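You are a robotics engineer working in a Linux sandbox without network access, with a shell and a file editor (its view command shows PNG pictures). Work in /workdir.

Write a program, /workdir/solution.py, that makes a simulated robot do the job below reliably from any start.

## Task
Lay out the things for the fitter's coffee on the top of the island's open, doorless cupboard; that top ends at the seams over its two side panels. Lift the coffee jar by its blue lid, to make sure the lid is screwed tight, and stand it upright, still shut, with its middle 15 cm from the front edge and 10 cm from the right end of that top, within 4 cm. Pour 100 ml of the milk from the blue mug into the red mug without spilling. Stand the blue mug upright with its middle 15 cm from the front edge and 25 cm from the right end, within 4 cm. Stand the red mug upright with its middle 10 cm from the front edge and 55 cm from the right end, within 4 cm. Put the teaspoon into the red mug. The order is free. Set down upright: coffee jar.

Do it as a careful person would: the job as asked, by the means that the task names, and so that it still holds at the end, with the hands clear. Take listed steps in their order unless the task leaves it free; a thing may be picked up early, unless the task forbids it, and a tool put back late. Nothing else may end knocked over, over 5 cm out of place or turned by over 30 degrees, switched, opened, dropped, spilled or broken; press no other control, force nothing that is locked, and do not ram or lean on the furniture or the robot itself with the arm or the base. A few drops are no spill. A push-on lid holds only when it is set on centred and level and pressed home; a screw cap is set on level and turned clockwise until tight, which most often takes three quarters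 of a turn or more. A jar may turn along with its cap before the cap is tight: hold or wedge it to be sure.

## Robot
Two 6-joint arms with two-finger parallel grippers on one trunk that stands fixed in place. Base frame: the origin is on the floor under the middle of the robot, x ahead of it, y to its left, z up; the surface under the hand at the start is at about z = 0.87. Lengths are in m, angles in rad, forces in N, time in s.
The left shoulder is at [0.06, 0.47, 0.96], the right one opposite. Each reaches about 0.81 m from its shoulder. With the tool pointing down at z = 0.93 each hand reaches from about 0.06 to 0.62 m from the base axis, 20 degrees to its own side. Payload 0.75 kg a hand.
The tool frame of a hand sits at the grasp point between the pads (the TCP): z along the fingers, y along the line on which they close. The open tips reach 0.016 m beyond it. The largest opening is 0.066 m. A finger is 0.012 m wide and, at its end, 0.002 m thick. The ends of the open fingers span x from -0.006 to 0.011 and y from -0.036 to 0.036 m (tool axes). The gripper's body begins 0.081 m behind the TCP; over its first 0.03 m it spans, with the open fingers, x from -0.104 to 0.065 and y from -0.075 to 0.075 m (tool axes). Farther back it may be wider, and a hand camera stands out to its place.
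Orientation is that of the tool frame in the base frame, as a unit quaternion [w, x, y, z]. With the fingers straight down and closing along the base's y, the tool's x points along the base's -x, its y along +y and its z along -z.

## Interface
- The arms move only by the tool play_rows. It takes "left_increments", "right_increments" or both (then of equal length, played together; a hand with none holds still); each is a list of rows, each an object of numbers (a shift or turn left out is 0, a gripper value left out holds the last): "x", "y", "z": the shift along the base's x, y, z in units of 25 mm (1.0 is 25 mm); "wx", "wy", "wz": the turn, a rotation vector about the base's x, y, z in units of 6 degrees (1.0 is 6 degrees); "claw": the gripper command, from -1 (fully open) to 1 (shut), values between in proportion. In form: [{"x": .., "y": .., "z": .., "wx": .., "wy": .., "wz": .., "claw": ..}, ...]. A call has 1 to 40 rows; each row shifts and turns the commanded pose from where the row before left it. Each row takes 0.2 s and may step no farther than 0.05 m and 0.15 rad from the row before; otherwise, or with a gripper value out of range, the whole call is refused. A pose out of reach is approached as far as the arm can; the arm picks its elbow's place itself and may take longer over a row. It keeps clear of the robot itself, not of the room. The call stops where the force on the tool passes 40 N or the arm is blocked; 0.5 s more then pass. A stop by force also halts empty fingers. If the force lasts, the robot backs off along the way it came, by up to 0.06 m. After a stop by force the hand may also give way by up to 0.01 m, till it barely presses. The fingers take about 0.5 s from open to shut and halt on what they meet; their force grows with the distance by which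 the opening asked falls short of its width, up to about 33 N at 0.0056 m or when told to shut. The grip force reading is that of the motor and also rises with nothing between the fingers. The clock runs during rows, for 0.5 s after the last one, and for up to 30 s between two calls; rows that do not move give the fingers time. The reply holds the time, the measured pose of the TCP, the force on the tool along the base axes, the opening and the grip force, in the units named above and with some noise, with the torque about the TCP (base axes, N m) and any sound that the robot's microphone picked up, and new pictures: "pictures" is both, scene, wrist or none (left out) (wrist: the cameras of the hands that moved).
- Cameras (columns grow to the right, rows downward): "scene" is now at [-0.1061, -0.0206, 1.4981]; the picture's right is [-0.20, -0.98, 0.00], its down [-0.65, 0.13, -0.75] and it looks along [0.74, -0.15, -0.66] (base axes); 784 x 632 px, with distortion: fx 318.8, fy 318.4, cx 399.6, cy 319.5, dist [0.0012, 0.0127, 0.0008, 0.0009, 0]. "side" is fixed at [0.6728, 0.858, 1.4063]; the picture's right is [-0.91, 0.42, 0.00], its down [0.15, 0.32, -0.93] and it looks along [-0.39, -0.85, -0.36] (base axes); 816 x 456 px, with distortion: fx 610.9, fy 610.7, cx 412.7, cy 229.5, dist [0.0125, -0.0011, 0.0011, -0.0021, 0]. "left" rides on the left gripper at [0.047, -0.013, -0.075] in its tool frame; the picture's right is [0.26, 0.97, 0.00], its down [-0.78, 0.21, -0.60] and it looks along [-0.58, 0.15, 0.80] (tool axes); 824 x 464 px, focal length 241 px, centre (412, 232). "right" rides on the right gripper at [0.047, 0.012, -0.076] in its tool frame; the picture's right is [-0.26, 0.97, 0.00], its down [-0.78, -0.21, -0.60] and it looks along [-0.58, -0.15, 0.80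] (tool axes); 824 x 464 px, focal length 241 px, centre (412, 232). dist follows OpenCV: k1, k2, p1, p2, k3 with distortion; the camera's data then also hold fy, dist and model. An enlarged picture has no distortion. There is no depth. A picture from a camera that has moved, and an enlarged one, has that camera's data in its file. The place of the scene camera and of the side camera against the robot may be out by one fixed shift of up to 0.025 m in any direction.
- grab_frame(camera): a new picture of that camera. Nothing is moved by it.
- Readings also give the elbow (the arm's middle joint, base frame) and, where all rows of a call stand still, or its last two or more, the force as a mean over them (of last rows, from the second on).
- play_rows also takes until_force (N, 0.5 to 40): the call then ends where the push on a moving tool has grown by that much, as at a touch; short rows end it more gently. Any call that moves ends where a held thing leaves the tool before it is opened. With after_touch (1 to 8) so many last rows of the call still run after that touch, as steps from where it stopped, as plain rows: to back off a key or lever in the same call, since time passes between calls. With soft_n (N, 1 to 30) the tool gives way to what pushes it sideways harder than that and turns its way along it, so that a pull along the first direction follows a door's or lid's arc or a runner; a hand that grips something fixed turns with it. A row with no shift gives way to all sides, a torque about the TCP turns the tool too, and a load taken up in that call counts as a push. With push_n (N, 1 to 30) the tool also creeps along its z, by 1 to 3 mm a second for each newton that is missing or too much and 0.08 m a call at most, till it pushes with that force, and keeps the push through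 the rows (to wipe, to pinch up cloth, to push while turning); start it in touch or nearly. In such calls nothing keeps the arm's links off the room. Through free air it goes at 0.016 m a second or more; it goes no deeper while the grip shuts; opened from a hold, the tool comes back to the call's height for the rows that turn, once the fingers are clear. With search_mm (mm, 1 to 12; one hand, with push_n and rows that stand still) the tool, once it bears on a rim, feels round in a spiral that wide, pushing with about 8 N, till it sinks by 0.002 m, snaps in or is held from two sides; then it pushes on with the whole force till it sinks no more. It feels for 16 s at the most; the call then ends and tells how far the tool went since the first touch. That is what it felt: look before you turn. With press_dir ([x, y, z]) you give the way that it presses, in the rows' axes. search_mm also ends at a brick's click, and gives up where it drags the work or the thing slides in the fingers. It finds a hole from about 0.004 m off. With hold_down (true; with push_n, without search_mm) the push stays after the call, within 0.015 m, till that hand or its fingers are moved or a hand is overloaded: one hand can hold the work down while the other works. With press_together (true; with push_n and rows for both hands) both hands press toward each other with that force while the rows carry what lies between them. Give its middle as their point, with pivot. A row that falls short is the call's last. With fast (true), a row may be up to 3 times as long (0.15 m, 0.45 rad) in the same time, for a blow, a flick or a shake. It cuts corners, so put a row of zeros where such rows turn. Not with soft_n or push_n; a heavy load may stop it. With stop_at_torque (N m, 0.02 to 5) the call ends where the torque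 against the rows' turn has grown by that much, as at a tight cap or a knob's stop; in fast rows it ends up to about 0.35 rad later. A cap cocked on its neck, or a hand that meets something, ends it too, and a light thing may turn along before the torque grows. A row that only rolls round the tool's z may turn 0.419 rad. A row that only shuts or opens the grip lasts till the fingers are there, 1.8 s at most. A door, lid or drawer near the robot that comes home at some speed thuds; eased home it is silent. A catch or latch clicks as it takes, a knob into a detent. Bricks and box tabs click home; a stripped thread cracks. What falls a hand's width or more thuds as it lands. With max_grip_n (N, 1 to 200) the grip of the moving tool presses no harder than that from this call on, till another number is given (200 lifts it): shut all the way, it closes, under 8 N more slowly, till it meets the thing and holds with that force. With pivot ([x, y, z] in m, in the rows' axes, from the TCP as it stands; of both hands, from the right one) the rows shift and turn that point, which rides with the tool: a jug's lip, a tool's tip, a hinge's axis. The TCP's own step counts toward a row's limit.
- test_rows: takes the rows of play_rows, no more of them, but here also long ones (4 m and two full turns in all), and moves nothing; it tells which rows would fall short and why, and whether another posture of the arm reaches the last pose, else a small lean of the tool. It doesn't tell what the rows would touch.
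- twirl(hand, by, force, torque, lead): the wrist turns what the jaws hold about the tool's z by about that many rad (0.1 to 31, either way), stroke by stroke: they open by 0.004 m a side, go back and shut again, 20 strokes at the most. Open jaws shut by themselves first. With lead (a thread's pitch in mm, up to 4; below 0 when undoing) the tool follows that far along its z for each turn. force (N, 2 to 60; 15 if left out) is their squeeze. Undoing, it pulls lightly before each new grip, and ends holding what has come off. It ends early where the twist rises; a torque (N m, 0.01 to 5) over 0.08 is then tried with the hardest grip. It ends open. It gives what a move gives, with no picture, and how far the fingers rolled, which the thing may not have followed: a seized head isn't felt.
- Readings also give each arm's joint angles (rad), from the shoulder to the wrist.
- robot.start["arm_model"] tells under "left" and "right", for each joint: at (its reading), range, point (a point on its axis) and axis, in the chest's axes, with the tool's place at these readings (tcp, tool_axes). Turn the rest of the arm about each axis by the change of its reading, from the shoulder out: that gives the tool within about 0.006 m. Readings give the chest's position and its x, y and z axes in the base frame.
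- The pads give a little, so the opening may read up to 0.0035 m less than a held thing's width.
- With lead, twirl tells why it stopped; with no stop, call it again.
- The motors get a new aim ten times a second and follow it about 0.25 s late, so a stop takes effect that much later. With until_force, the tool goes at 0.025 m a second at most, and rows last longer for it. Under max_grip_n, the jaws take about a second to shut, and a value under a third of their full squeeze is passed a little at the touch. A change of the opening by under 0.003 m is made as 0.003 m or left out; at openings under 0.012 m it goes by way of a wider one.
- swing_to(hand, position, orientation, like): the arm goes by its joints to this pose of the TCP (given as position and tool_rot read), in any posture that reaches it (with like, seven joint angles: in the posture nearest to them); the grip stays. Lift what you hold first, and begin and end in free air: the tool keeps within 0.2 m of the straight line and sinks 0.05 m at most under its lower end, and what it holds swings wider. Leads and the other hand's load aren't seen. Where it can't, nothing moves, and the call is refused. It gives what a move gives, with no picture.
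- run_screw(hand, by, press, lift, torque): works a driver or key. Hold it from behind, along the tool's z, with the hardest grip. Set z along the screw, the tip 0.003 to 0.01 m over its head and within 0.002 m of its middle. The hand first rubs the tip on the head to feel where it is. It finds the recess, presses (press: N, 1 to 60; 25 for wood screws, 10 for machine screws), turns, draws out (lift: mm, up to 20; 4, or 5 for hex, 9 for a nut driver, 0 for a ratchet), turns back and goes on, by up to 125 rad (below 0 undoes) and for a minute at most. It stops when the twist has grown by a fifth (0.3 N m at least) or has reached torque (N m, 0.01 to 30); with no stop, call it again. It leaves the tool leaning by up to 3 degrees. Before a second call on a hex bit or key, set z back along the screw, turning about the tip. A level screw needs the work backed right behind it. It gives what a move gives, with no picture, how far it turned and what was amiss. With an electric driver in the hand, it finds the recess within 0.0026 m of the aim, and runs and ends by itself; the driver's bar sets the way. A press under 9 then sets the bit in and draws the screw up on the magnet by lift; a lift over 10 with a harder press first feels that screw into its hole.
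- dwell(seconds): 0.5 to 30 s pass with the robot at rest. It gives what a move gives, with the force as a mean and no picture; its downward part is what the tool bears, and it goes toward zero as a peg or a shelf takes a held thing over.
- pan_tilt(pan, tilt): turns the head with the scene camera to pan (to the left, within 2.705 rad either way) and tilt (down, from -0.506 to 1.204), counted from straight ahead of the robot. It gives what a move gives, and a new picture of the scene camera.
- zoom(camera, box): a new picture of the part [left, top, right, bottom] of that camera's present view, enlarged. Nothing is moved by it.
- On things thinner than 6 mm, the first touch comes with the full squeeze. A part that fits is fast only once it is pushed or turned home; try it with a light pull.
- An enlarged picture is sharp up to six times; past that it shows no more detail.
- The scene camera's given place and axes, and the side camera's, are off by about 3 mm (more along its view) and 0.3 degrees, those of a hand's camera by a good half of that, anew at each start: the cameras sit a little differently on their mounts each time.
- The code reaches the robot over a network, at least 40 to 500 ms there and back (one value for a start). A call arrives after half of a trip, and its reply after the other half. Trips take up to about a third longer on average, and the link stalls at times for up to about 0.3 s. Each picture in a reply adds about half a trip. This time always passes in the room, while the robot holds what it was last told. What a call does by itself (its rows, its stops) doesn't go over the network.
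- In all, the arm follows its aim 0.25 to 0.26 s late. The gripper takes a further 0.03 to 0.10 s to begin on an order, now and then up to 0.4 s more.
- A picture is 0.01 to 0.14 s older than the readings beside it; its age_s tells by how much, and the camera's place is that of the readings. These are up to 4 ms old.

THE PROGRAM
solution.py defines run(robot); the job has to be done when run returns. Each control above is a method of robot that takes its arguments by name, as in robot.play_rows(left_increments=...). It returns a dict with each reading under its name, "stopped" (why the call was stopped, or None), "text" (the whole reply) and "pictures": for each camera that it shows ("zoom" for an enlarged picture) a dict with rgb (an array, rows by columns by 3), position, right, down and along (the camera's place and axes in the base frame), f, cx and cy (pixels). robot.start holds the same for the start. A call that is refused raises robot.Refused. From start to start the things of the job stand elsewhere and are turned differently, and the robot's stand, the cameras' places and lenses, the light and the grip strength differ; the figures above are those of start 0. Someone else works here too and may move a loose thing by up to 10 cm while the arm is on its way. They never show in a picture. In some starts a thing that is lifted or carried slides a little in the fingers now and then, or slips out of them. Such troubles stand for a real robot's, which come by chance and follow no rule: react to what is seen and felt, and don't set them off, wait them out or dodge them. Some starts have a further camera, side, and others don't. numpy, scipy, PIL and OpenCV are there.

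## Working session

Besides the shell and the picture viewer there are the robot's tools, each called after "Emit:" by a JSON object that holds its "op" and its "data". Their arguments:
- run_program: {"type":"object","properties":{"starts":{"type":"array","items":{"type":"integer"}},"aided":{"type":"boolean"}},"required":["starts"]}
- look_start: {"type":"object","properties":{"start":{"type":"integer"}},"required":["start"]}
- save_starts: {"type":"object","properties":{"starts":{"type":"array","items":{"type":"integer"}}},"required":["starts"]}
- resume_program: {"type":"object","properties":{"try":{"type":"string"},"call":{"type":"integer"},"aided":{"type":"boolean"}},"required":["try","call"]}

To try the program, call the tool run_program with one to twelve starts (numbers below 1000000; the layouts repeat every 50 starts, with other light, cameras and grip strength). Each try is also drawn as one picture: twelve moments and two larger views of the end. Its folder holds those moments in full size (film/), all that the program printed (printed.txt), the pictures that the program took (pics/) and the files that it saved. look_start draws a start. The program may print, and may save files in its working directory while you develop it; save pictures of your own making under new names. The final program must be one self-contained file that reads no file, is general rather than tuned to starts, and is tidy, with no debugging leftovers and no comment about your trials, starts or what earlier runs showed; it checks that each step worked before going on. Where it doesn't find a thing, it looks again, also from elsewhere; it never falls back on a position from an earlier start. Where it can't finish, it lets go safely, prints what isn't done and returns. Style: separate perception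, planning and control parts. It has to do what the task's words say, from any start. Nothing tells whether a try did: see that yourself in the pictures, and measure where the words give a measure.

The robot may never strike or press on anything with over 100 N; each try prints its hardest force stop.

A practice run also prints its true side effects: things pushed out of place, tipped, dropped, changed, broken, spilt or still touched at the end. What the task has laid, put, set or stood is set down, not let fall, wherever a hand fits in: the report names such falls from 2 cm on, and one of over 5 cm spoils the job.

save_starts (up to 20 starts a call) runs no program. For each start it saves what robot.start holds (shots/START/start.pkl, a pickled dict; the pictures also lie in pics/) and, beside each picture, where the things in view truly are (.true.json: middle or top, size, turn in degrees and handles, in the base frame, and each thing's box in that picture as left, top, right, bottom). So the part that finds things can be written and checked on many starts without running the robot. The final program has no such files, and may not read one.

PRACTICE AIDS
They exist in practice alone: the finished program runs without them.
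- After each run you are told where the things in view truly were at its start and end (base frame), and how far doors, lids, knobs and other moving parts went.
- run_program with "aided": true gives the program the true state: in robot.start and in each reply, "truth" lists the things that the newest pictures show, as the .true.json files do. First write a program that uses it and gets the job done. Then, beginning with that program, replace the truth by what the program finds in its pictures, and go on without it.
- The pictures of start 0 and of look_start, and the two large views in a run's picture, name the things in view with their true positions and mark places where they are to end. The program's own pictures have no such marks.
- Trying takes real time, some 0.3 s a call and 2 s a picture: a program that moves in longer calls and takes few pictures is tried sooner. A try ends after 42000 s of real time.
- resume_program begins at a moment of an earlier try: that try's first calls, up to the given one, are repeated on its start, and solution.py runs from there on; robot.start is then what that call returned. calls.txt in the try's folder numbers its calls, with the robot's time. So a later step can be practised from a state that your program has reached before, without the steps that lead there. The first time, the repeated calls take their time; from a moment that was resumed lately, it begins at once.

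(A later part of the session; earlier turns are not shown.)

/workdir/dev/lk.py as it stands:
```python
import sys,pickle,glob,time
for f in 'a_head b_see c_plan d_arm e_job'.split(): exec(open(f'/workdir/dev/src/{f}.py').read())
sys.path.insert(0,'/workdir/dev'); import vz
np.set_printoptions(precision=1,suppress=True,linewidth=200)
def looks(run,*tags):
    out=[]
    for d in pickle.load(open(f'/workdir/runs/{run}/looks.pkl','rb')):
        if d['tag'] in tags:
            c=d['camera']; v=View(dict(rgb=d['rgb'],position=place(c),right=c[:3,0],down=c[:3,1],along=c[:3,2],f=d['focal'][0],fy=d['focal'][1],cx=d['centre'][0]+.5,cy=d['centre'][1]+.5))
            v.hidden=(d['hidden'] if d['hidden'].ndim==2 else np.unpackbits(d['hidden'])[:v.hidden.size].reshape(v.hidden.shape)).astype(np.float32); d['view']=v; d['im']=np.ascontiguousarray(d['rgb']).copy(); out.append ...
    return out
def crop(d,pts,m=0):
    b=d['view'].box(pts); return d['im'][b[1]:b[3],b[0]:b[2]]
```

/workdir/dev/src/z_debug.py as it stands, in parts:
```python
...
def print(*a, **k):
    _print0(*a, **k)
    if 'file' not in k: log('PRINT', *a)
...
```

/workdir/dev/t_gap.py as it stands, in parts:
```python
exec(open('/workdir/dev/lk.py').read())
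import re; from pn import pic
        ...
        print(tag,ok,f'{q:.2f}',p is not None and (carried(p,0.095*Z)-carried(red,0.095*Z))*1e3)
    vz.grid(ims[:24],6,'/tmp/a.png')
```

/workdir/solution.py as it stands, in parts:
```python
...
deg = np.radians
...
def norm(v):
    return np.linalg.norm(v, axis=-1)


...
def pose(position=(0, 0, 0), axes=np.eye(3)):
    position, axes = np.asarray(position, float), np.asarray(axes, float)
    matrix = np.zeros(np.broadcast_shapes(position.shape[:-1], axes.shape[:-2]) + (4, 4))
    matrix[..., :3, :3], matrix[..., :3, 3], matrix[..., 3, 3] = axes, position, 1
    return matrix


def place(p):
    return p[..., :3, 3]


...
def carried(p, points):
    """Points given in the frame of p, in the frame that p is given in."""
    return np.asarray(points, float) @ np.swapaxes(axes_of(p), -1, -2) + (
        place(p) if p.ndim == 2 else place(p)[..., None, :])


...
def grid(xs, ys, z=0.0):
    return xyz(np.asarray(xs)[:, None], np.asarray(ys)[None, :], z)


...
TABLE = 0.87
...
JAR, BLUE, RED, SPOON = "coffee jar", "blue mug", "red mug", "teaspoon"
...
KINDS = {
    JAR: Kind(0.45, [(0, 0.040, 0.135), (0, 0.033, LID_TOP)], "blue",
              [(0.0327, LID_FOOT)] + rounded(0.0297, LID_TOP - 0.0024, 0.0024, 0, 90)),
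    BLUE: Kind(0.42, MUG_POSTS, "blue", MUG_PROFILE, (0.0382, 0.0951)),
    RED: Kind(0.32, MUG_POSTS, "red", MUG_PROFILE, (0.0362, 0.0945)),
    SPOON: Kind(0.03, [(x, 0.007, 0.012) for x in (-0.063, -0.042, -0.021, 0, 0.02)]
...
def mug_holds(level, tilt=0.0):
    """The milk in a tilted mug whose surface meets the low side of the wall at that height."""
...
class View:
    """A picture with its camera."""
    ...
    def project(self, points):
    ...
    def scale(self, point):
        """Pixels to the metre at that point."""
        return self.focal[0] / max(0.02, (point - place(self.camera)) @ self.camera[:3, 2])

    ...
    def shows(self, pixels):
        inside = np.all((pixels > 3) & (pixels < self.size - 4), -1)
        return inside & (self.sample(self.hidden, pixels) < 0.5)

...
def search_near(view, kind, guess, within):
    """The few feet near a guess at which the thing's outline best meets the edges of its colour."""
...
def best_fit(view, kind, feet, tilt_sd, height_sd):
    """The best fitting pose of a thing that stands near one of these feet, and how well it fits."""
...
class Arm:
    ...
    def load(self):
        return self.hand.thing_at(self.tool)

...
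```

Emit:
{"op": "run_program", "data": {"starts": [32,33,34,35,36,37,38,39,40,41], "aided": false}}

```text
start 32: the program ran to its end; ended at 369 s after 204 calls; force stops 0; side effects: none; picture: runs/041_start32/film.png
truly, at the start (base frame, m): coffee jar middle [0.466, -0.168, 0.951], turned 28.0 degrees; island open cupboard top top [0.4, -0.025, 0.87], turned -90.0 degrees; mug middle [0.464, 0.182, 0.917], turned 13.0 degrees; mug middle [0.469, 0.048, 0.917], turned 109.0 degrees; teaspoon middle [0.331, -0.091, 0.877], turned -143.0 degrees; lid middle [0.466, -0.168, 1.023], turned 28.0 degrees
truly, at the end (base frame, m): coffee jar middle [0.404, -0.252, 0.951], turned 31.0 degrees; island open cupboard top top [0.4, -0.025, 0.87], turned -90.0 degrees; mug middle [0.404, -0.114, 0.917], turned -91.0 degrees; mug middle [0.354, 0.207, 0.917], turned 87.0 degrees; teaspoon middle [0.372, 0.192, 0.94], turned -161.0 degrees; lid middle [0.404, -0.252, 1.023], turned 31.0 degrees; tool battery middle [0.536, 0.498, 0.908], turned -86.0 degrees; battery two release catch middle [0.542, 0.441, 0.908], turned to -0.0 degrees (shut 0.0, open 12.0); long spirit level middle [0.599, -0.462, 0.898], turned 92.0 degrees
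truly, parts that move: battery two release catch turns from 0 (shut) to 12 (open) degrees: -0 at the start, -0 to -0 on the way, -0 at the end; cordless drill trigger slides from 0 (shut) to 9 (open) mm: -0 at the start, -0 to -0 on the way, -0 at the end; cordless drill chuck turns from 0 (shut) to 360 (open) degrees: -0 at the start, -0 to -0 on the way, -0 at the end
The coffee things are laid out.

start 33: the program ran to its end; ended at 345 s after 205 calls; force stops 0; side effects: none; picture: runs/041_start33/film.png
truly, at the start (base frame, m): coffee jar middle [0.486, -0.224, 0.951], turned 63.0 degrees; island open cupboard top top [0.4, -0.075, 0.87], turned -90.0 degrees; mug middle [0.465, 0.182, 0.917], turned 18.0 degrees; mug middle [0.48, 0.036, 0.917], turned -21.0 degrees; teaspoon middle [0.323, -0.151, 0.877], turned -68.0 degrees; lid middle [0.486, -0.224, 1.023], turned 63.0 degrees; tool battery middle [0.536, 0.448, 0.908], turned -86.0 degrees; battery two release catch middle [0.542, 0.391, 0.908], turned to -0.0 degrees (shut 0.0, open 12.0); last cleat screw middle [0.57, 0.64, 0.926], slid to 0.0 (shut 0.0, open 0.018)
truly, at the end (base frame, m): coffee jar middle [0.401, -0.299, 0.951], turned 64.0 degrees; island open cupboard top top [0.4, -0.075, 0.87], turned -90.0 degrees; mug middle [0.399, -0.161, 0.917], turned -101.0 degrees; mug middle [0.357, 0.162, 0.917], turned 71.0 degrees; teaspoon middle [0.367, 0.135, 0.939], turned 152.0 degrees; lid middle [0.401, -0.299, 1.023], turned 64.0 degrees; tool battery middle [0.536, 0.448, 0.908], turned -86.0 degrees; battery two release catch middle [0.542, 0.391, 0.908], turned to -0.0 degrees (shut 0.0, open 12.0); last cleat screw middle [0.57, 0.64, 0.926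], slid to 0.0 (shut 0.0, open 0.018); long spirit level middle [0.599, -0.512, 0.898], turned 92.0 degrees
truly, parts that move: battery two release catch turns from 0 (shut) to 12 (open) degrees: -0 at the start, -0 to -0 on the way, -0 at the end; last cleat screw slides from 0 (shut) to 18 (open) mm: 0 at the start, 0 to 0 on the way, 0 at the end; cordless drill chuck turns from 0 (shut) to 360 (open) degrees: -0 at the start, -0 to -0 on the way, -0 at the end; cordless drill trigger slides from 0 (shut) to 9 (open) mm: -0 at the start, -0 to -0 on the way, -0 at the end; middle cleat screw slides from 0 (shut) to 18 (open) mm: 0 at the start, 0 to 0 on the way, 0 at the end
The coffee things are laid out.

start 34: the program ran to its end; ended at 324 s after 205 calls; force stops 0; side effects: none; picture: runs/041_start34/film.png
truly, at the start (base frame, m): coffee jar middle [0.421, -0.166, 0.951], turned 148.0 degrees; island open cupboard top top [0.4, -0.075, 0.87], turned -90.0 degrees; mug middle [0.475, 0.204, 0.917], turned -18.0 degrees; mug middle [0.424, 0.016, 0.917], turned -136.0 degrees; teaspoon middle [0.284, -0.153, 0.877], turned 84.0 degrees; lid middle [0.421, -0.166, 1.023], turned 148.0 degrees
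truly, at the end (base frame, m): coffee jar middle [0.404, -0.301, 0.951], turned 133.0 degrees; island open cupboard top top [0.4, -0.075, 0.87], turned -90.0 degrees; mug middle [0.405, -0.165, 0.917], turned -92.0 degrees; mug middle [0.344, 0.152, 0.917], turned 171.0 degrees; teaspoon middle [0.381, 0.147, 0.939], turned 162.0 degrees; lid middle [0.404, -0.301, 1.023], turned 133.0 degrees; tool battery middle [0.536, 0.448, 0.908], turned -86.0 degrees; battery two release catch middle [0.542, 0.391, 0.908], turned to -0.0 degrees (shut 0.0, open 12.0); long spirit level middle [0.599, -0.512, 0.898], turned 92.0 degrees
truly, parts that move: battery two release catch turns from 0 (shut) to 12 (open) degrees: -0 at the start, -0 to -0 on the way, -0 at the end; last cleat screw slides from 0 (shut) to 18 (open) mm: 0 at the start, 0 to 0 on the way, 0 at the end; cordless drill trigger slides from 0 (shut) to 9 (open) mm: -0 at the start, -0 to -0 on the way, -0 at the end; cordless drill chuck turns from 0 (shut) to 360 (open) degrees: -0 at the start, -0 to -0 on the way, -0 at the end
The coffee things are laid out.

start 35: the program ran to its end; ended at 463 s after 245 calls; force stops 0; side effects: none; picture: runs/041_start35/film.png
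truly, at the start (base frame, m): coffee jar middle [0.5, -0.139, 0.951], turned -70.0 degrees; island open cupboard top top [0.4, -0.075, 0.87], turned -90.0 degrees; mug middle [0.443, 0.178, 0.917], turned 73.0 degrees; mug middle [0.459, 0.0, 0.917], turned 0.0 degrees; teaspoon middle [0.361, -0.134, 0.877], turned 104.0 degrees; lid middle [0.5, -0.139, 1.023], turned -70.0 degrees; tool battery middle [0.536, 0.448, 0.908], turned -86.0 degrees; battery two release catch middle [0.542, 0.391, 0.908], turned to -0.0 degrees (shut 0.0, open 12.0)
truly, at the end (base frame, m): coffee jar middle [0.404, -0.3, 0.951], turned -85.0 degrees; island open cupboard top top [0.4, -0.075, 0.87], turned -90.0 degrees; mug middle [0.403, -0.16, 0.917], turned -101.0 degrees; mug middle [0.356, 0.159, 0.917], turned 64.0 degrees; teaspoon middle [0.367, 0.131, 0.941], turned 158.0 degrees; lid middle [0.404, -0.3, 1.023], turned -85.0 degrees; tool battery middle [0.536, 0.448, 0.908], turned -86.0 degrees; battery two release catch middle [0.542, 0.391, 0.908], turned to -0.0 degrees (shut 0.0, open 12.0); long spirit level middle [0.599, -0.511, 0.898], turned 92.0 degrees
truly, parts that move: battery two release catch turns from 0 (shut) to 12 (open) degrees: -0 at the start, -0 to -0 on the way, -0 at the end; last cleat screw slides from 0 (shut) to 18 (open) mm: 0 at the start, 0 to 0 on the way, 0 at the end; cordless drill chuck turns from 0 (shut) to 360 (open) degrees: -0 at the start, -0 to -0 on the way, -0 at the end; cordless drill trigger slides from 0 (shut) to 9 (open) mm: -0 at the start, -0 to -0 on the way, -0 at the end
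While pouring the milk: the blue mug has slid in the fingers and has to be taken anew.
The coffee things are laid out.

start 36: the program ran to its end; ended at 752 s after 405 calls; force stops 0; side effects: none; picture: runs/041_start36/film.png
truly, at the start (base frame, m): coffee jar middle [0.475, -0.287, 0.951], turned -1.0 degrees; island open cupboard top top [0.4, -0.125, 0.87], turned -90.0 degrees; mug middle [0.37, 0.104, 0.917], turned 173.0 degrees; mug middle [0.414, -0.062, 0.917], turned -63.0 degrees; teaspoon middle [0.344, -0.219, 0.877], turned -161.0 degrees; lid middle [0.475, -0.287, 1.023], turned -1.0 degrees; tool battery middle [0.536, 0.398, 0.908], turned -86.0 degrees; battery two release catch middle [0.542, 0.341, 0.908], turned to -0.0 degrees (shut 0.0, open 12.0); last cleat screw middle [0.57, 0.59, 0.926], slid to 0.0 (shut 0.0, open 0.018); middle cleat screw middle [0.57, 0.71, 0.926], slid to 0.0 (shut 0.0, open 0.018)
truly, at the end (base frame, m): coffee jar middle [0.406, -0.353, 0.951], turned 2.0 degrees; island open cupboard top top [0.4, -0.125, 0.87], turned -90.0 degrees; mug middle [0.409, -0.213, 0.917], turned -89.0 degrees; mug middle [0.35, 0.094, 0.917], turned -166.0 degrees; teaspoon middle [0.361, 0.08, 0.939], turned 72.0 degrees; lid middle [0.406, -0.353, 1.023], turned 2.0 degrees; tool battery middle [0.536, 0.398, 0.908], turned -86.0 degrees; battery two release catch middle [0.542, 0.341, 0.908], turned to -0.0 degrees (shut 0.0, open 12.0); long spirit level middle [0.599, -0.562, 0.898], turned 92.0 degrees; middle cleat screw middle [0.57, 0.71, 0.926], slid to 0.0 (shut 0.0, open 0.018)
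truly, parts that move: battery two release catch turns from 0 (shut) to 12 (open) degrees: -0 at the start, -0 to -0 on the way, -0 at the end; last cleat screw slides from 0 (shut) to 18 (open) mm: 0 at the start, 0 to 0 on the way, 0 at the end; middle cleat screw slides from 0 (shut) to 18 (open) mm: 0 at the start, 0 to 0 on the way, 0 at the end; cordless drill chuck turns from 0 (shut) to 360 (open) degrees: -0 at the start, -0 to -0 on the way, -0 at the end; cordless drill trigger slides from 0 (shut) to 9 (open) mm: -0 at the start, -0 to -0 on the way, -0 at the end
While standing the red mug in its place: something was moved.
While standing the red mug in its place: something was moved.
While standing the red mug in its place: something was moved.
While pouring the milk: something was moved.
While pouring the milk: the red mug is not where it was seen.
While putting the spoon into the red mug: the spoon has swung in the fingers and has to be taken anew.
While putting the spoon into the red mug: the spoon has swung in the fingers and has to be taken anew.
While putting the spoon into the red mug: the teaspoon slipped out of the fingers.
The coffee things are laid out.

start 37: the program ran to its end; ended at 413 s after 258 calls; force stops 0; side effects: none; picture: runs/041_start37/film.png
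truly, at the start (base frame, m): coffee jar middle [0.461, 0.014, 0.951], turned 99.0 degrees; island open cupboard top top [0.35, -0.025, 0.87], turned -90.0 degrees; mug middle [0.284, 0.231, 0.917], turned -169.0 degrees; mug middle [0.318, 0.064, 0.917], turned 179.0 degrees; teaspoon middle [0.298, -0.062, 0.877], turned -43.0 degrees; lid middle [0.461, 0.014, 1.023], turned 99.0 degrees; long spirit level middle [0.549, -0.461, 0.898], turned 92.0 degrees
truly, at the end (base frame, m): coffee jar middle [0.356, -0.255, 0.951], turned 49.0 degrees; island open cupboard top top [0.35, -0.025, 0.87], turned -90.0 degrees; mug middle [0.365, -0.11, 0.917], turned -47.0 degrees; mug middle [0.301, 0.202, 0.917], turned 163.0 degrees; teaspoon middle [0.311, 0.175, 0.941], turned 88.0 degrees; lid middle [0.356, -0.255, 1.023], turned 49.0 degrees; tool battery middle [0.486, 0.498, 0.908], turned -86.0 degrees; battery two release catch middle [0.492, 0.441, 0.908], turned to -0.0 degrees (shut 0.0, open 12.0); last cleat screw middle [0.52, 0.69, 0.926], slid to 0.0 (shut 0.0, open 0.018); long spirit level middle [0.549, -0.461, 0.898], turned 92.0 degrees; cordless drill trigger middle [0.614, 0.491, 0.902], slid to -0.0 (shut 0.0, open 0.009); cordless drill middle [0.602, 0.519, 0.903], turned -86.0 degrees
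truly, parts that move: battery two release catch turns from 0 (shut) to 12 (open) degrees: -0 at the start, -0 to -0 on the way, -0 at the end; last cleat screw slides from 0 (shut) to 18 (open) mm: 0 at the start, 0 to 0 on the way, 0 at the end; cordless drill trigger slides from 0 (shut) to 9 (open) mm: -0 at the start, -0 to -0 on the way, -0 at the end; cordless drill chuck turns from 0 (shut) to 360 (open) degrees: -0 at the start, -0 to -0 on the way, -0 at the end; cordless drill direction switch slides from 0 (shut) to 14 (open) mm: 0 at the start, 0 to 0 on the way, 0 at the end
While lifting the jar and standing it in its place: no way was found to handle the coffee jar.
While lifting the jar and standing it in its place: no way was found to handle the coffee jar.
While lifting the jar and standing it in its place: no way was found to handle the coffee jar.
The coffee things are laid out.

start 38: the program ran to its end; ended at 597 s after 327 calls; force stops 0; side effects: none; picture: runs/041_start38/film.png
truly, at the start (base frame, m): coffee jar middle [0.456, -0.207, 0.951], turned -160.0 degrees; island open cupboard top top [0.45, -0.125, 0.87], turned -90.0 degrees; mug middle [0.451, 0.125, 0.917], turned 89.0 degrees; mug middle [0.435, -0.043, 0.917], turned -73.0 degrees; teaspoon middle [0.342, -0.127, 0.877], turned -85.0 degrees; lid middle [0.456, -0.207, 1.023], turned -160.0 degrees; tool battery middle [0.586, 0.398, 0.908], turned -86.0 degrees; battery two release catch middle [0.592, 0.341, 0.908], turned to -0.0 degrees (shut 0.0, open 12.0)
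truly, at the end (base frame, m): coffee jar middle [0.449, -0.347, 0.951], turned -175.0 degrees; island open cupboard top top [0.45, -0.125, 0.87], turned -90.0 degrees; mug middle [0.456, -0.207, 0.917], turned -47.0 degrees; mug middle [0.405, 0.093, 0.917], turned -69.0 degrees; teaspoon middle [0.407, 0.127, 0.939], turned -113.0 degrees; lid middle [0.449, -0.347, 1.023], turned -175.0 degrees; tool battery middle [0.586, 0.398, 0.908], turned -86.0 degrees; last cleat screw middle [0.62, 0.59, 0.926], slid to 0.0 (shut 0.0, open 0.018); battery two release catch middle [0.592, 0.341, 0.908], turned to -0.0 degrees (shut 0.0, open 12.0)
truly, parts that move: battery two release catch turns from 0 (shut) to 12 (open) degrees: -0 at the start, -0 to -0 on the way, -0 at the end; last cleat screw slides from 0 (shut) to 18 (open) mm: 0 at the start, 0 to 0 on the way, 0 at the end; cordless drill trigger slides from 0 (shut) to 9 (open) mm: -0 at the start, -0 to -0 on the way, -0 at the end; cordless drill chuck turns from 0 (shut) to 360 (open) degrees: -0 at the start, -0 to -0 on the way, -0 at the end; cordless drill direction switch slides from 0 (shut) to 14 (open) mm: 0 at the start, 0 to 0 on the way, 0 at the end
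The coffee things are laid out.

start 39: the program ran to its end; ended at 378 s after 225 calls; force stops 0; side effects: none; picture: runs/041_start39/film.png
truly, at the start (base frame, m): coffee jar middle [0.511, -0.133, 0.951], turned -168.0 degrees; island open cupboard top top [0.45, -0.025, 0.87], turned -90.0 degrees; mug middle [0.517, 0.201, 0.917], turned 6.0 degrees; mug middle [0.465, 0.091, 0.917], turned 168.0 degrees; teaspoon middle [0.39, -0.045, 0.877], turned -74.0 degrees; lid middle [0.511, -0.133, 1.023], turned -168.0 degrees
truly, at the end (base frame, m): coffee jar middle [0.449, -0.249, 0.951], turned -169.0 degrees; island open cupboard top top [0.45, -0.025, 0.87], turned -90.0 degrees; mug middle [0.465, -0.097, 0.917], turned 40.0 degrees; mug middle [0.412, 0.208, 0.917], turned 66.0 degrees; teaspoon middle [0.409, 0.174, 0.939], turned 95.0 degrees; lid middle [0.449, -0.249, 1.023], turned -169.0 degrees; tool battery middle [0.586, 0.498, 0.908], turned -86.0 degrees; battery two release catch middle [0.592, 0.441, 0.908], turned to -0.0 degrees (shut 0.0, open 12.0)
truly, parts that move: battery two release catch turns from 0 (shut) to 12 (open) degrees: -0 at the start, -0 to -0 on the way, -0 at the end; cordless drill trigger slides from 0 (shut) to 9 (open) mm: -0 at the start, -0 to -0 on the way, -0 at the end; cordless drill chuck turns from 0 (shut) to 360 (open) degrees: -0 at the start, -0 to -0 on the way, -0 at the end
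While pouring the milk: the blue mug's handle is not where it was seen.
While pouring the milk: the blue mug's handle is not where it was seen.
The coffee things are laid out.

start 40: the program ran to its end; ended at 518 s after 304 calls; force stops 0; side effects: none; picture: runs/041_start40/film.png
truly, at the start (base frame, m): coffee jar middle [0.552, -0.176, 0.951], turned 5.0 degrees; island open cupboard top top [0.45, -0.025, 0.87], turned -90.0 degrees; mug middle [0.407, 0.203, 0.917], turned -134.0 degrees; mug middle [0.421, 0.068, 0.917], turned 179.0 degrees; teaspoon middle [0.405, -0.083, 0.877], turned -46.0 degrees; lid middle [0.552, -0.176, 1.023], turned 5.0 degrees
truly, at the end (base frame, m): coffee jar middle [0.456, -0.253, 0.951], turned 4.0 degrees; island open cupboard top top [0.45, -0.025, 0.87], turned -90.0 degrees; mug middle [0.456, -0.112, 0.917], turned -89.0 degrees; mug middle [0.398, 0.199, 0.917], turned 162.0 degrees; teaspoon middle [0.416, 0.176, 0.939], turned 95.0 degrees; lid middle [0.456, -0.253, 1.023], turned 4.0 degrees; tool battery middle [0.586, 0.498, 0.908], turned -86.0 degrees; battery two release catch middle [0.592, 0.441, 0.908], turned to -0.0 degrees (shut 0.0, open 12.0)
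truly, parts that move: battery two release catch turns from 0 (shut) to 12 (open) degrees: -0 at the start, -0 to -0 on the way, -0 at the end; cordless drill trigger slides from 0 (shut) to 9 (open) mm: -0 at the start, -0 to -0 on the way, -0 at the end; cordless drill chuck turns from 0 (shut) to 360 (open) degrees: -0 at the start, -0 to -0 on the way, -0 at the end; last cleat screw slides from 0 (shut) to 18 (open) mm: 0 at the start, 0 to 0 on the way, 0 at the end
While putting the spoon into the red mug: the spoon's bowl can't be seen under the fingers.
While putting the spoon into the red mug: the teaspoon is not where it was seen.
While putting the spoon into the red mug: the spoon has swung in the fingers and has to be taken anew.
The coffee things are laid out.

start 41: the program ran to its end; ended at 353 s after 199 calls; force stops 0; side effects: none; picture: runs/041_start41/film.png
truly, at the start (base frame, m): coffee jar middle [0.479, -0.101, 0.951], turned 15.0 degrees; island open cupboard top top [0.4, -0.075, 0.87], turned -90.0 degrees; mug middle [0.453, 0.191, 0.917], turned 121.0 degrees; mug middle [0.462, 0.031, 0.917], turned -123.0 degrees; teaspoon middle [0.297, -0.172, 0.877], turned -118.0 degrees; lid middle [0.479, -0.101, 1.023], turned 15.0 degrees
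truly, at the end (base frame, m): coffee jar middle [0.403, -0.301, 0.951], turned 2.0 degrees; island open cupboard top top [0.4, -0.075, 0.87], turned -90.0 degrees; mug middle [0.406, -0.164, 0.917], turned -89.0 degrees; mug middle [0.346, 0.153, 0.917], turned 152.0 degrees; teaspoon middle [0.38, 0.148, 0.938], turned -178.0 degrees; lid middle [0.403, -0.301, 1.023], turned 2.0 degrees; tool battery middle [0.536, 0.448, 0.908], turned -86.0 degrees; battery two release catch middle [0.542, 0.391, 0.908], turned to -0.0 degrees (shut 0.0, open 12.0); long spirit level middle [0.599, -0.512, 0.898], turned 92.0 degrees
truly, parts that move: battery two release catch turns from 0 (shut) to 12 (open) degrees: -0 at the start, -0 to -0 on the way, -0 at the end; cordless drill chuck turns from 0 (shut) to 360 (open) degrees: -0 at the start, -0 to -0 on the way, -0 at the end; cordless drill trigger slides from 0 (shut) to 9 (open) mm: -0 at the start, -0 to -0 on the way, -0 at the end
The coffee things are laid out.
```

```bash
cd /workdir; cp solution.py dev/solution_041.py; cat > /tmp/fin.py <<'EOF'
exec(open('/workdir/dev/lk.py').read())
D={32:((.4,-.025),(.404,-.252),(.404,-.114,-91),(.354,.207,87),(.372,.192,.94)),
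33:((.4,-.075),(.401,-.299),(.399,-.161,-101),(.357,.162,71),(.367,.135,.939)),
34:((.4,-.075),(.404,-.301),(.405,-.165,-92),(.344,.152,171),(.381,.147,.939)),
35:((.4,-.075),(.404,-.3),(.403,-.16,-101),(.356,.159,64),(.367,.131,.941)),
36:((.4,-.125),(.406,-.353),(.409,-.213,-89),(.35,.094,-166),(.361,.08,.939)),
37:((.35,-.025),(.356,-.255),(.365,-.11,-47),(.301,.202,163),(.311,.175,.941)),
38:((.45,-.125),(.449,-.347),(.456,-.207,-47),(.405,.093,-69),(.407,.127,.939)),
39:((.45,-.025),(.449,-.249),(.465,-.097,40),(.412,.208,66),(.409,.174,.939)),
40:((.45,-.025),(.456,-.253),(.456,-.112,-89),(.398,.199,162),(.416,.176,.939)),
41:((.4,-.075),(.403,-.301),(.406,-.164,-89),(.346,.153,152),(.38,.148,.938))}
ims=[]
for s,(c,j,b,r,sp) in D.items():
    o=np.array(c)-(.15,.33); ax=lambda m:np.array(m[:2])-0.019*np.array([np.cos(deg(m[2])),np.sin(deg(m[2]))])
    e=[norm(np.array(j)-o-(.15,.10))]+[max(norm(np.array(m[:2])-o-g),norm(ax(m)-o-g)) for m,g in((b,(.15,.25)),(r,(.10,.55)))]
    pics=sorted(glob.glob(f'/workdir/runs/041_start{s}/pics/*zoom.png'),key=lambda f:int(f.split('/')[-1].split('_')[0]))
    red=pose(np.r_[ax(r),TABLE]); ml=[]; shown=None
    for f in pics[::-1][:8]:
        v=View(vz.load(f[:-4]))
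        if v.scale(place(red))<1800: continue
        head=place(v.camera)[2]>1.4
        if head and not v.shows(v.project(carried(red,[[0,0,.05],[0,0,.09]]))).all(): continue
        p,fit=best_fit(v,KINDS[RED],search_near(v,KINDS[RED],red,0.04),*( (0.003,0.02) if head else (0.06,0.02)))
        if fit<0.4: continue
        lv,pl=(milk_level_from_afar if head else milk_level_from_above)(v,p); ml.append(f"{'head' if head else 'hand'} {mug_holds(lv):.0f} ({pl:.1f})")
        if head and shown is None: shown=v.rgb.astype(np.uint8)
        if len(ml)==2: break
    im=vz.load(pics[-1][:-4])['rgb']; h,w=im.shape[:2]; im=im[int(.25*h):int(.75*h)].copy(); cv2.putText(im,str(s),(10,40),0,1.2,(255,255,0),3); ims.append(im)
    print(s,'mm off',np.round(np.array(e)*1e3),'spoon from axis',round(norm(np.array(sp[:2])-ax(r))*1e3),'ml',ml)
vz.grid(ims,3,'/tmp/a.png',190)
EOF
python3 /tmp/fin.py
```

```text
32 mm off [ 5. 11. 13.] spoon from axis 19 ml ['hand 113 (0.9)', 'head 108 (0.7)']
33 mm off [ 6. 13. 18.] spoon from axis 19 ml ['hand 107 (0.8)', 'head 106 (0.7)']
34 mm off [ 6. 11. 13.] spoon from axis 18 ml ['head 107 (0.7)']
35 mm off [ 6. 15. 15.] spoon from axis 22 ml ['hand 112 (0.6)', 'head 110 (0.7)']
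36 mm off [ 6. 14. 19.] spoon from axis 20 ml ['hand 115 (1.0)', 'head 116 (0.7)']
37 mm off [ 6. 16. 19.] spoon from axis 23 ml ['head 118 (0.7)', 'hand 110 (0.1)']
38 mm off [ 8. 14. 16.] spoon from axis 18 ml ['hand 118 (0.8)', 'head 103 (0.6)']
39 mm off [ 6. 17. 18.] spoon from axis 17 ml ['hand 110 (0.6)', 'head 108 (0.6)']
40 mm off [ 6. 13. 16.] spoon from axis 17 ml ['head 107 (0.7)', 'hand 92 (0.4)']
41 mm off [ 5. 11. 13.] spoon from axis 18 ml ['head 108 (0.7)', 'hand 180 (-0.1)']
```

View /tmp/a.png

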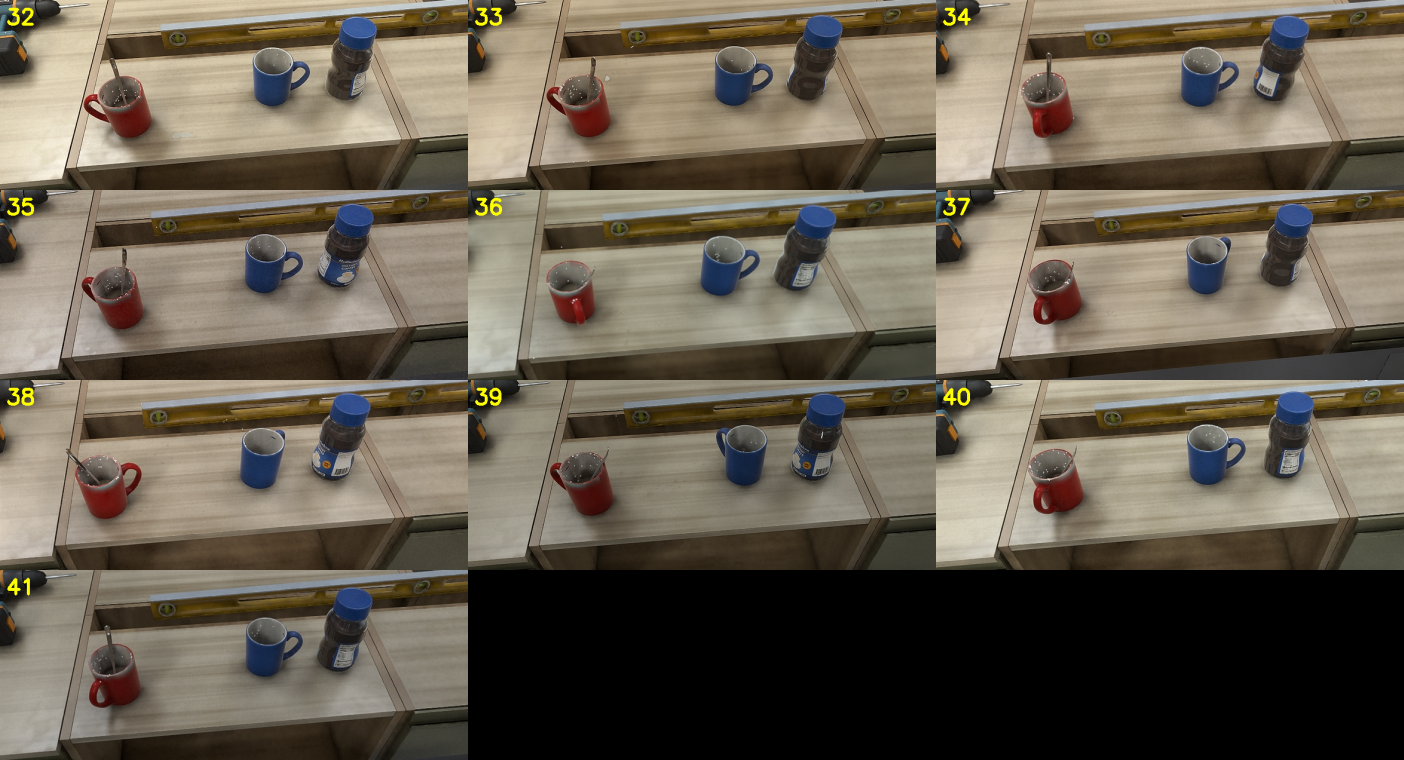

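View /workdir/runs/041_start36/film.png

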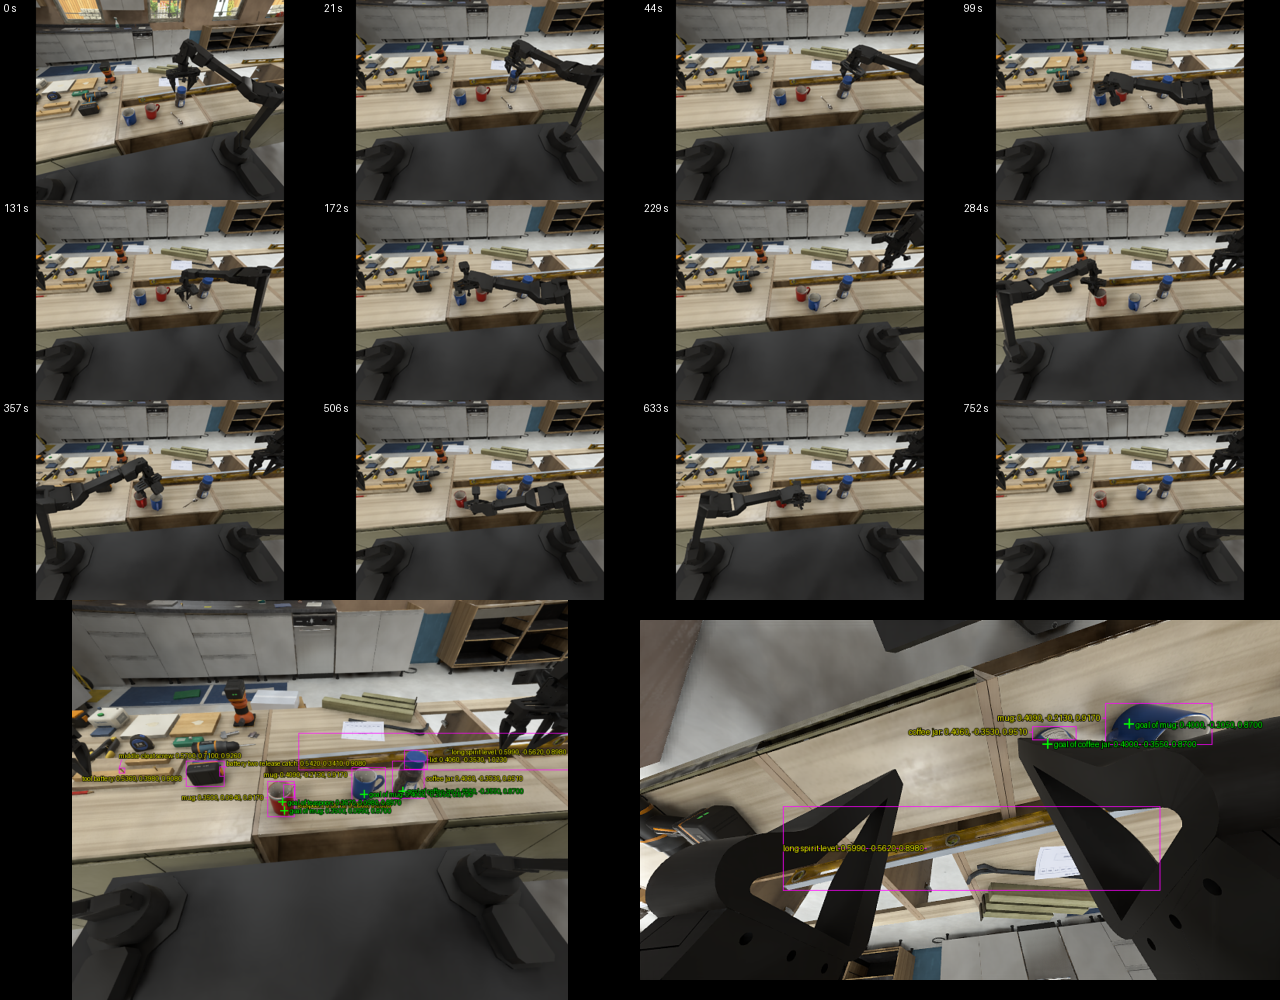

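```bash
cd /workdir; md5sum solution.py dev/solution_041.py; ls runs | tail -30; cat /tmp/fin.py; cat dev/lk.py
```

```text
89556824461024196325c4c9cdc09b86  solution.py
89556824461024196325c4c9cdc09b86  dev/solution_041.py
038_start168
038_start171
038_start175
038_start178
039_start168
039_start202
039_start205
039_start207
039_start212
039_start215
039_start219
039_start222
039_start223
039_start224
039_start226
039_start230
040_start215
040_start265
040_start271
040_start277
041_start32
041_start33
041_start34
041_start35
041_start36
041_start37
041_start38
041_start39
041_start40
041_start41
exec(open('/workdir/dev/lk.py').read())
D={32:((.4,-.025),(.404,-.252),(.404,-.114,-91),(.354,.207,87),(.372,.192,.94)),
33:((.4,-.075),(.401,-.299),(.399,-.161,-101),(.357,.162,71),(.367,.135,.939)),
34:((.4,-.075),(.404,-.301),(.405,-.165,-92),(.344,.152,171),(.381,.147,.939)),
35:((.4,-.075),(.404,-.3),(.403,-.16,-101),(.356,.159,64),(.367,.131,.941)),
36:((.4,-.125),(.406,-.353),(.409,-.213,-89),(.35,.094,-166),(.361,.08,.939)),
37:((.35,-.025),(.356,-.255),(.365,-.11,-47),(.301,.202,163),(.311,.175,.941)),
38:((.45,-.125),(.449,-.347),(.456,-.207,-47),(.405,.093,-69),(.407,.127,.939)),
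39:((.45,-.025),(.449,-.249),(.465,-.097,40),(.412,.208,66),(.409,.174,.939)),
40:((.45,-.025),(.456,-.253),(.456,-.112,-89),(.398,.199,162),(.416,.176,.939)),
41:((.4,-.075),(.403,-.301),(.406,-.164,-89),(.346,.153,152),(.38,.148,.938))}
ims=[]
for s,(c,j,b,r,sp) in D.items():
    o=np.array(c)-(.15,.33); ax=lambda m:np.array(m[:2])-0.019*np.array([np.cos(deg(m[2])),np.sin(deg(m[2]))])
    e=[norm(np.array(j)-o-(.15,.10))]+[max(norm(np.array(m[:2])-o-g),norm(ax(m)-o-g)) for m,g in((b,(.15,.25)),(r,(.10,.55)))]
    pics=sorted(glob.glob(f'/workdir/runs/041_start{s}/pics/*zoom.png'),key=lambda f:int(f.split('/')[-1].split('_')[0]))
    red=pose(np.r_[ax(r),TABLE]); ml=[]; shown=None
    for f in pics[::-1][:8]:
        v=View(vz.load(f[:-4]))
        if v.scale(place(red))<1800: continue
        head=place(v.camera)[2]>1.4
        if head and not v.shows(v.project(carried(red,[[0,0,.05],[0,0,.09]]))).all(): continue
        p,fit=best_fit(v,KINDS[RED],search_near(v,KINDS[RED],red,0.04),*( (0.003,0.02) if head else (0.06,0.02)))
        if fit<0.4: continue
        lv,pl=(milk_level_from_afar if head else milk_level_from_above)(v,p); ml.append(f"{'head' if head else 'hand'} {mug_holds(lv):.0f} ({pl:.1f})")
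        if head and shown is None: shown=v.rgb.astype(np.uint8)
        if len(ml)==2: break
    im=vz.load(pics[-1][:-4])['rgb']; h,w=im.shape[:2]; im=im[int(.25*h):int(.75*h)].copy(); cv2.putText(im,str(s),(10,40),0,1.2,(255,255,0),3); ims.append(im)
    print(s,'mm off',np.round(np.array(e)*1e3),'spoon from axis',round(norm(np.array(sp[:2])-ax(r))*1e3),'ml',ml)
vz.grid(ims,3,'/tmp/a.png',190)
import sys,pickle,glob,time
for f in 'a_head b_see c_plan d_arm e_job'.split(): exec(open(f'/workdir/dev/src/{f}.py').read())
sys.path.insert(0,'/workdir/dev'); import vz
np.set_printoptions(precision=1,suppress=True,linewidth=200)
def looks(run,*tags):
    out=[]
    for d in pickle.load(open(f'/workdir/runs/{run}/looks.pkl','rb')):
        if d['tag'] in tags:
            c=d['camera']; v=View(dict(rgb=d['rgb'],position=place(c),right=c[:3,0],down=c[:3,1],along=c[:3,2],f=d['focal'][0],fy=d['focal'][1],cx=d['centre'][0]+.5,cy=d['centre'][1]+.5))
            v.hidden=(d['hidden'] if d['hidden'].ndim==2 else np.unpackbits(d['hidden'])[:v.hidden.size].reshape(v.hidden.shape)).astype(np.float32); d['view']=v; d['im']=np.ascontiguousarray(d['rgb']).copy(); out.append(d)
    return out
def crop(d,pts,m=0):
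    b=d['view'].box(pts); return d['im'][b[1]:b[3],b[0]:b[2]]
```

```bash
cd /workdir; wc -l dev/src/*; ls runs/041_start36 runs/041_start36/pics | head -80; cat runs/041_start36/printed.txt; cat runs/041_start37/printed.txt
```

```text
   240 dev/src/a_head.py
   555 dev/src/b_see.py
   644 dev/src/c_plan.py
   174 dev/src/d_arm.py
   601 dev/src/e_job.py
   118 dev/src/z_debug.py
     1 dev/src/z_rec.py
    10 dev/src/z_spill.py
    18 dev/src/z_spill2.py
  2361 total
runs/041_start36:
calls.txt
film
film.png
pics
printed.txt
solution.py

runs/041_start36/pics:
000_left.json
000_left.png
000_right.json
000_right.png
000_scene.json
000_scene.png
000_side.json
000_side.png
004_scene.json
004_scene.png
005_zoom.json
005_zoom.png
006_zoom.json
006_zoom.png
009_zoom.json
009_zoom.png
010_zoom.json
010_zoom.png
012_zoom.json
012_zoom.png
016_zoom.json
016_zoom.png
018_zoom.json
018_zoom.png
020_zoom.json
020_zoom.png
022_zoom.json
022_zoom.png
026_zoom.json
026_zoom.png
029_zoom.json
029_zoom.png
030_zoom.json
030_zoom.png
032_zoom.json
032_zoom.png
035_zoom.json
035_zoom.png
046_zoom.json
046_zoom.png
049_zoom.json
049_zoom.png
052_zoom.json
052_zoom.png
055_zoom.json
055_zoom.png
058_zoom.json
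058_zoom.png
061_zoom.json
061_zoom.png
064_zoom.json
064_zoom.png
067_zoom.json
067_zoom.png
068_zoom.json
068_zoom.png
072_zoom.json
072_zoom.png
089_zoom.json
089_zoom.png
101_zoom.json
101_zoom.png
104_zoom.json
104_zoom.png
106_zoom.json
106_zoom.png
109_zoom.json
109_zoom.png
110_zoom.json
110_zoom.png
114_zoom.json
While standing the red mug in its place: something was moved.
While standing the red mug in its place: something was moved.
While standing the red mug in its place: something was moved.
While pouring the milk: something was moved.
While pouring the milk: the red mug is not where it was seen.
While putting the spoon into the red mug: the spoon has swung in the fingers and has to be taken anew.
While putting the spoon into the red mug: the spoon has swung in the fingers and has to be taken anew.
While putting the spoon into the red mug: the teaspoon slipped out of the fingers.
The coffee things are laid out.
While lifting the jar and standing it in its place: no way was found to handle the coffee jar.
While lifting the jar and standing it in its place: no way was found to handle the coffee jar.
While lifting the jar and standing it in its place: no way was found to handle the coffee jar.
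The coffee things are laid out.
```

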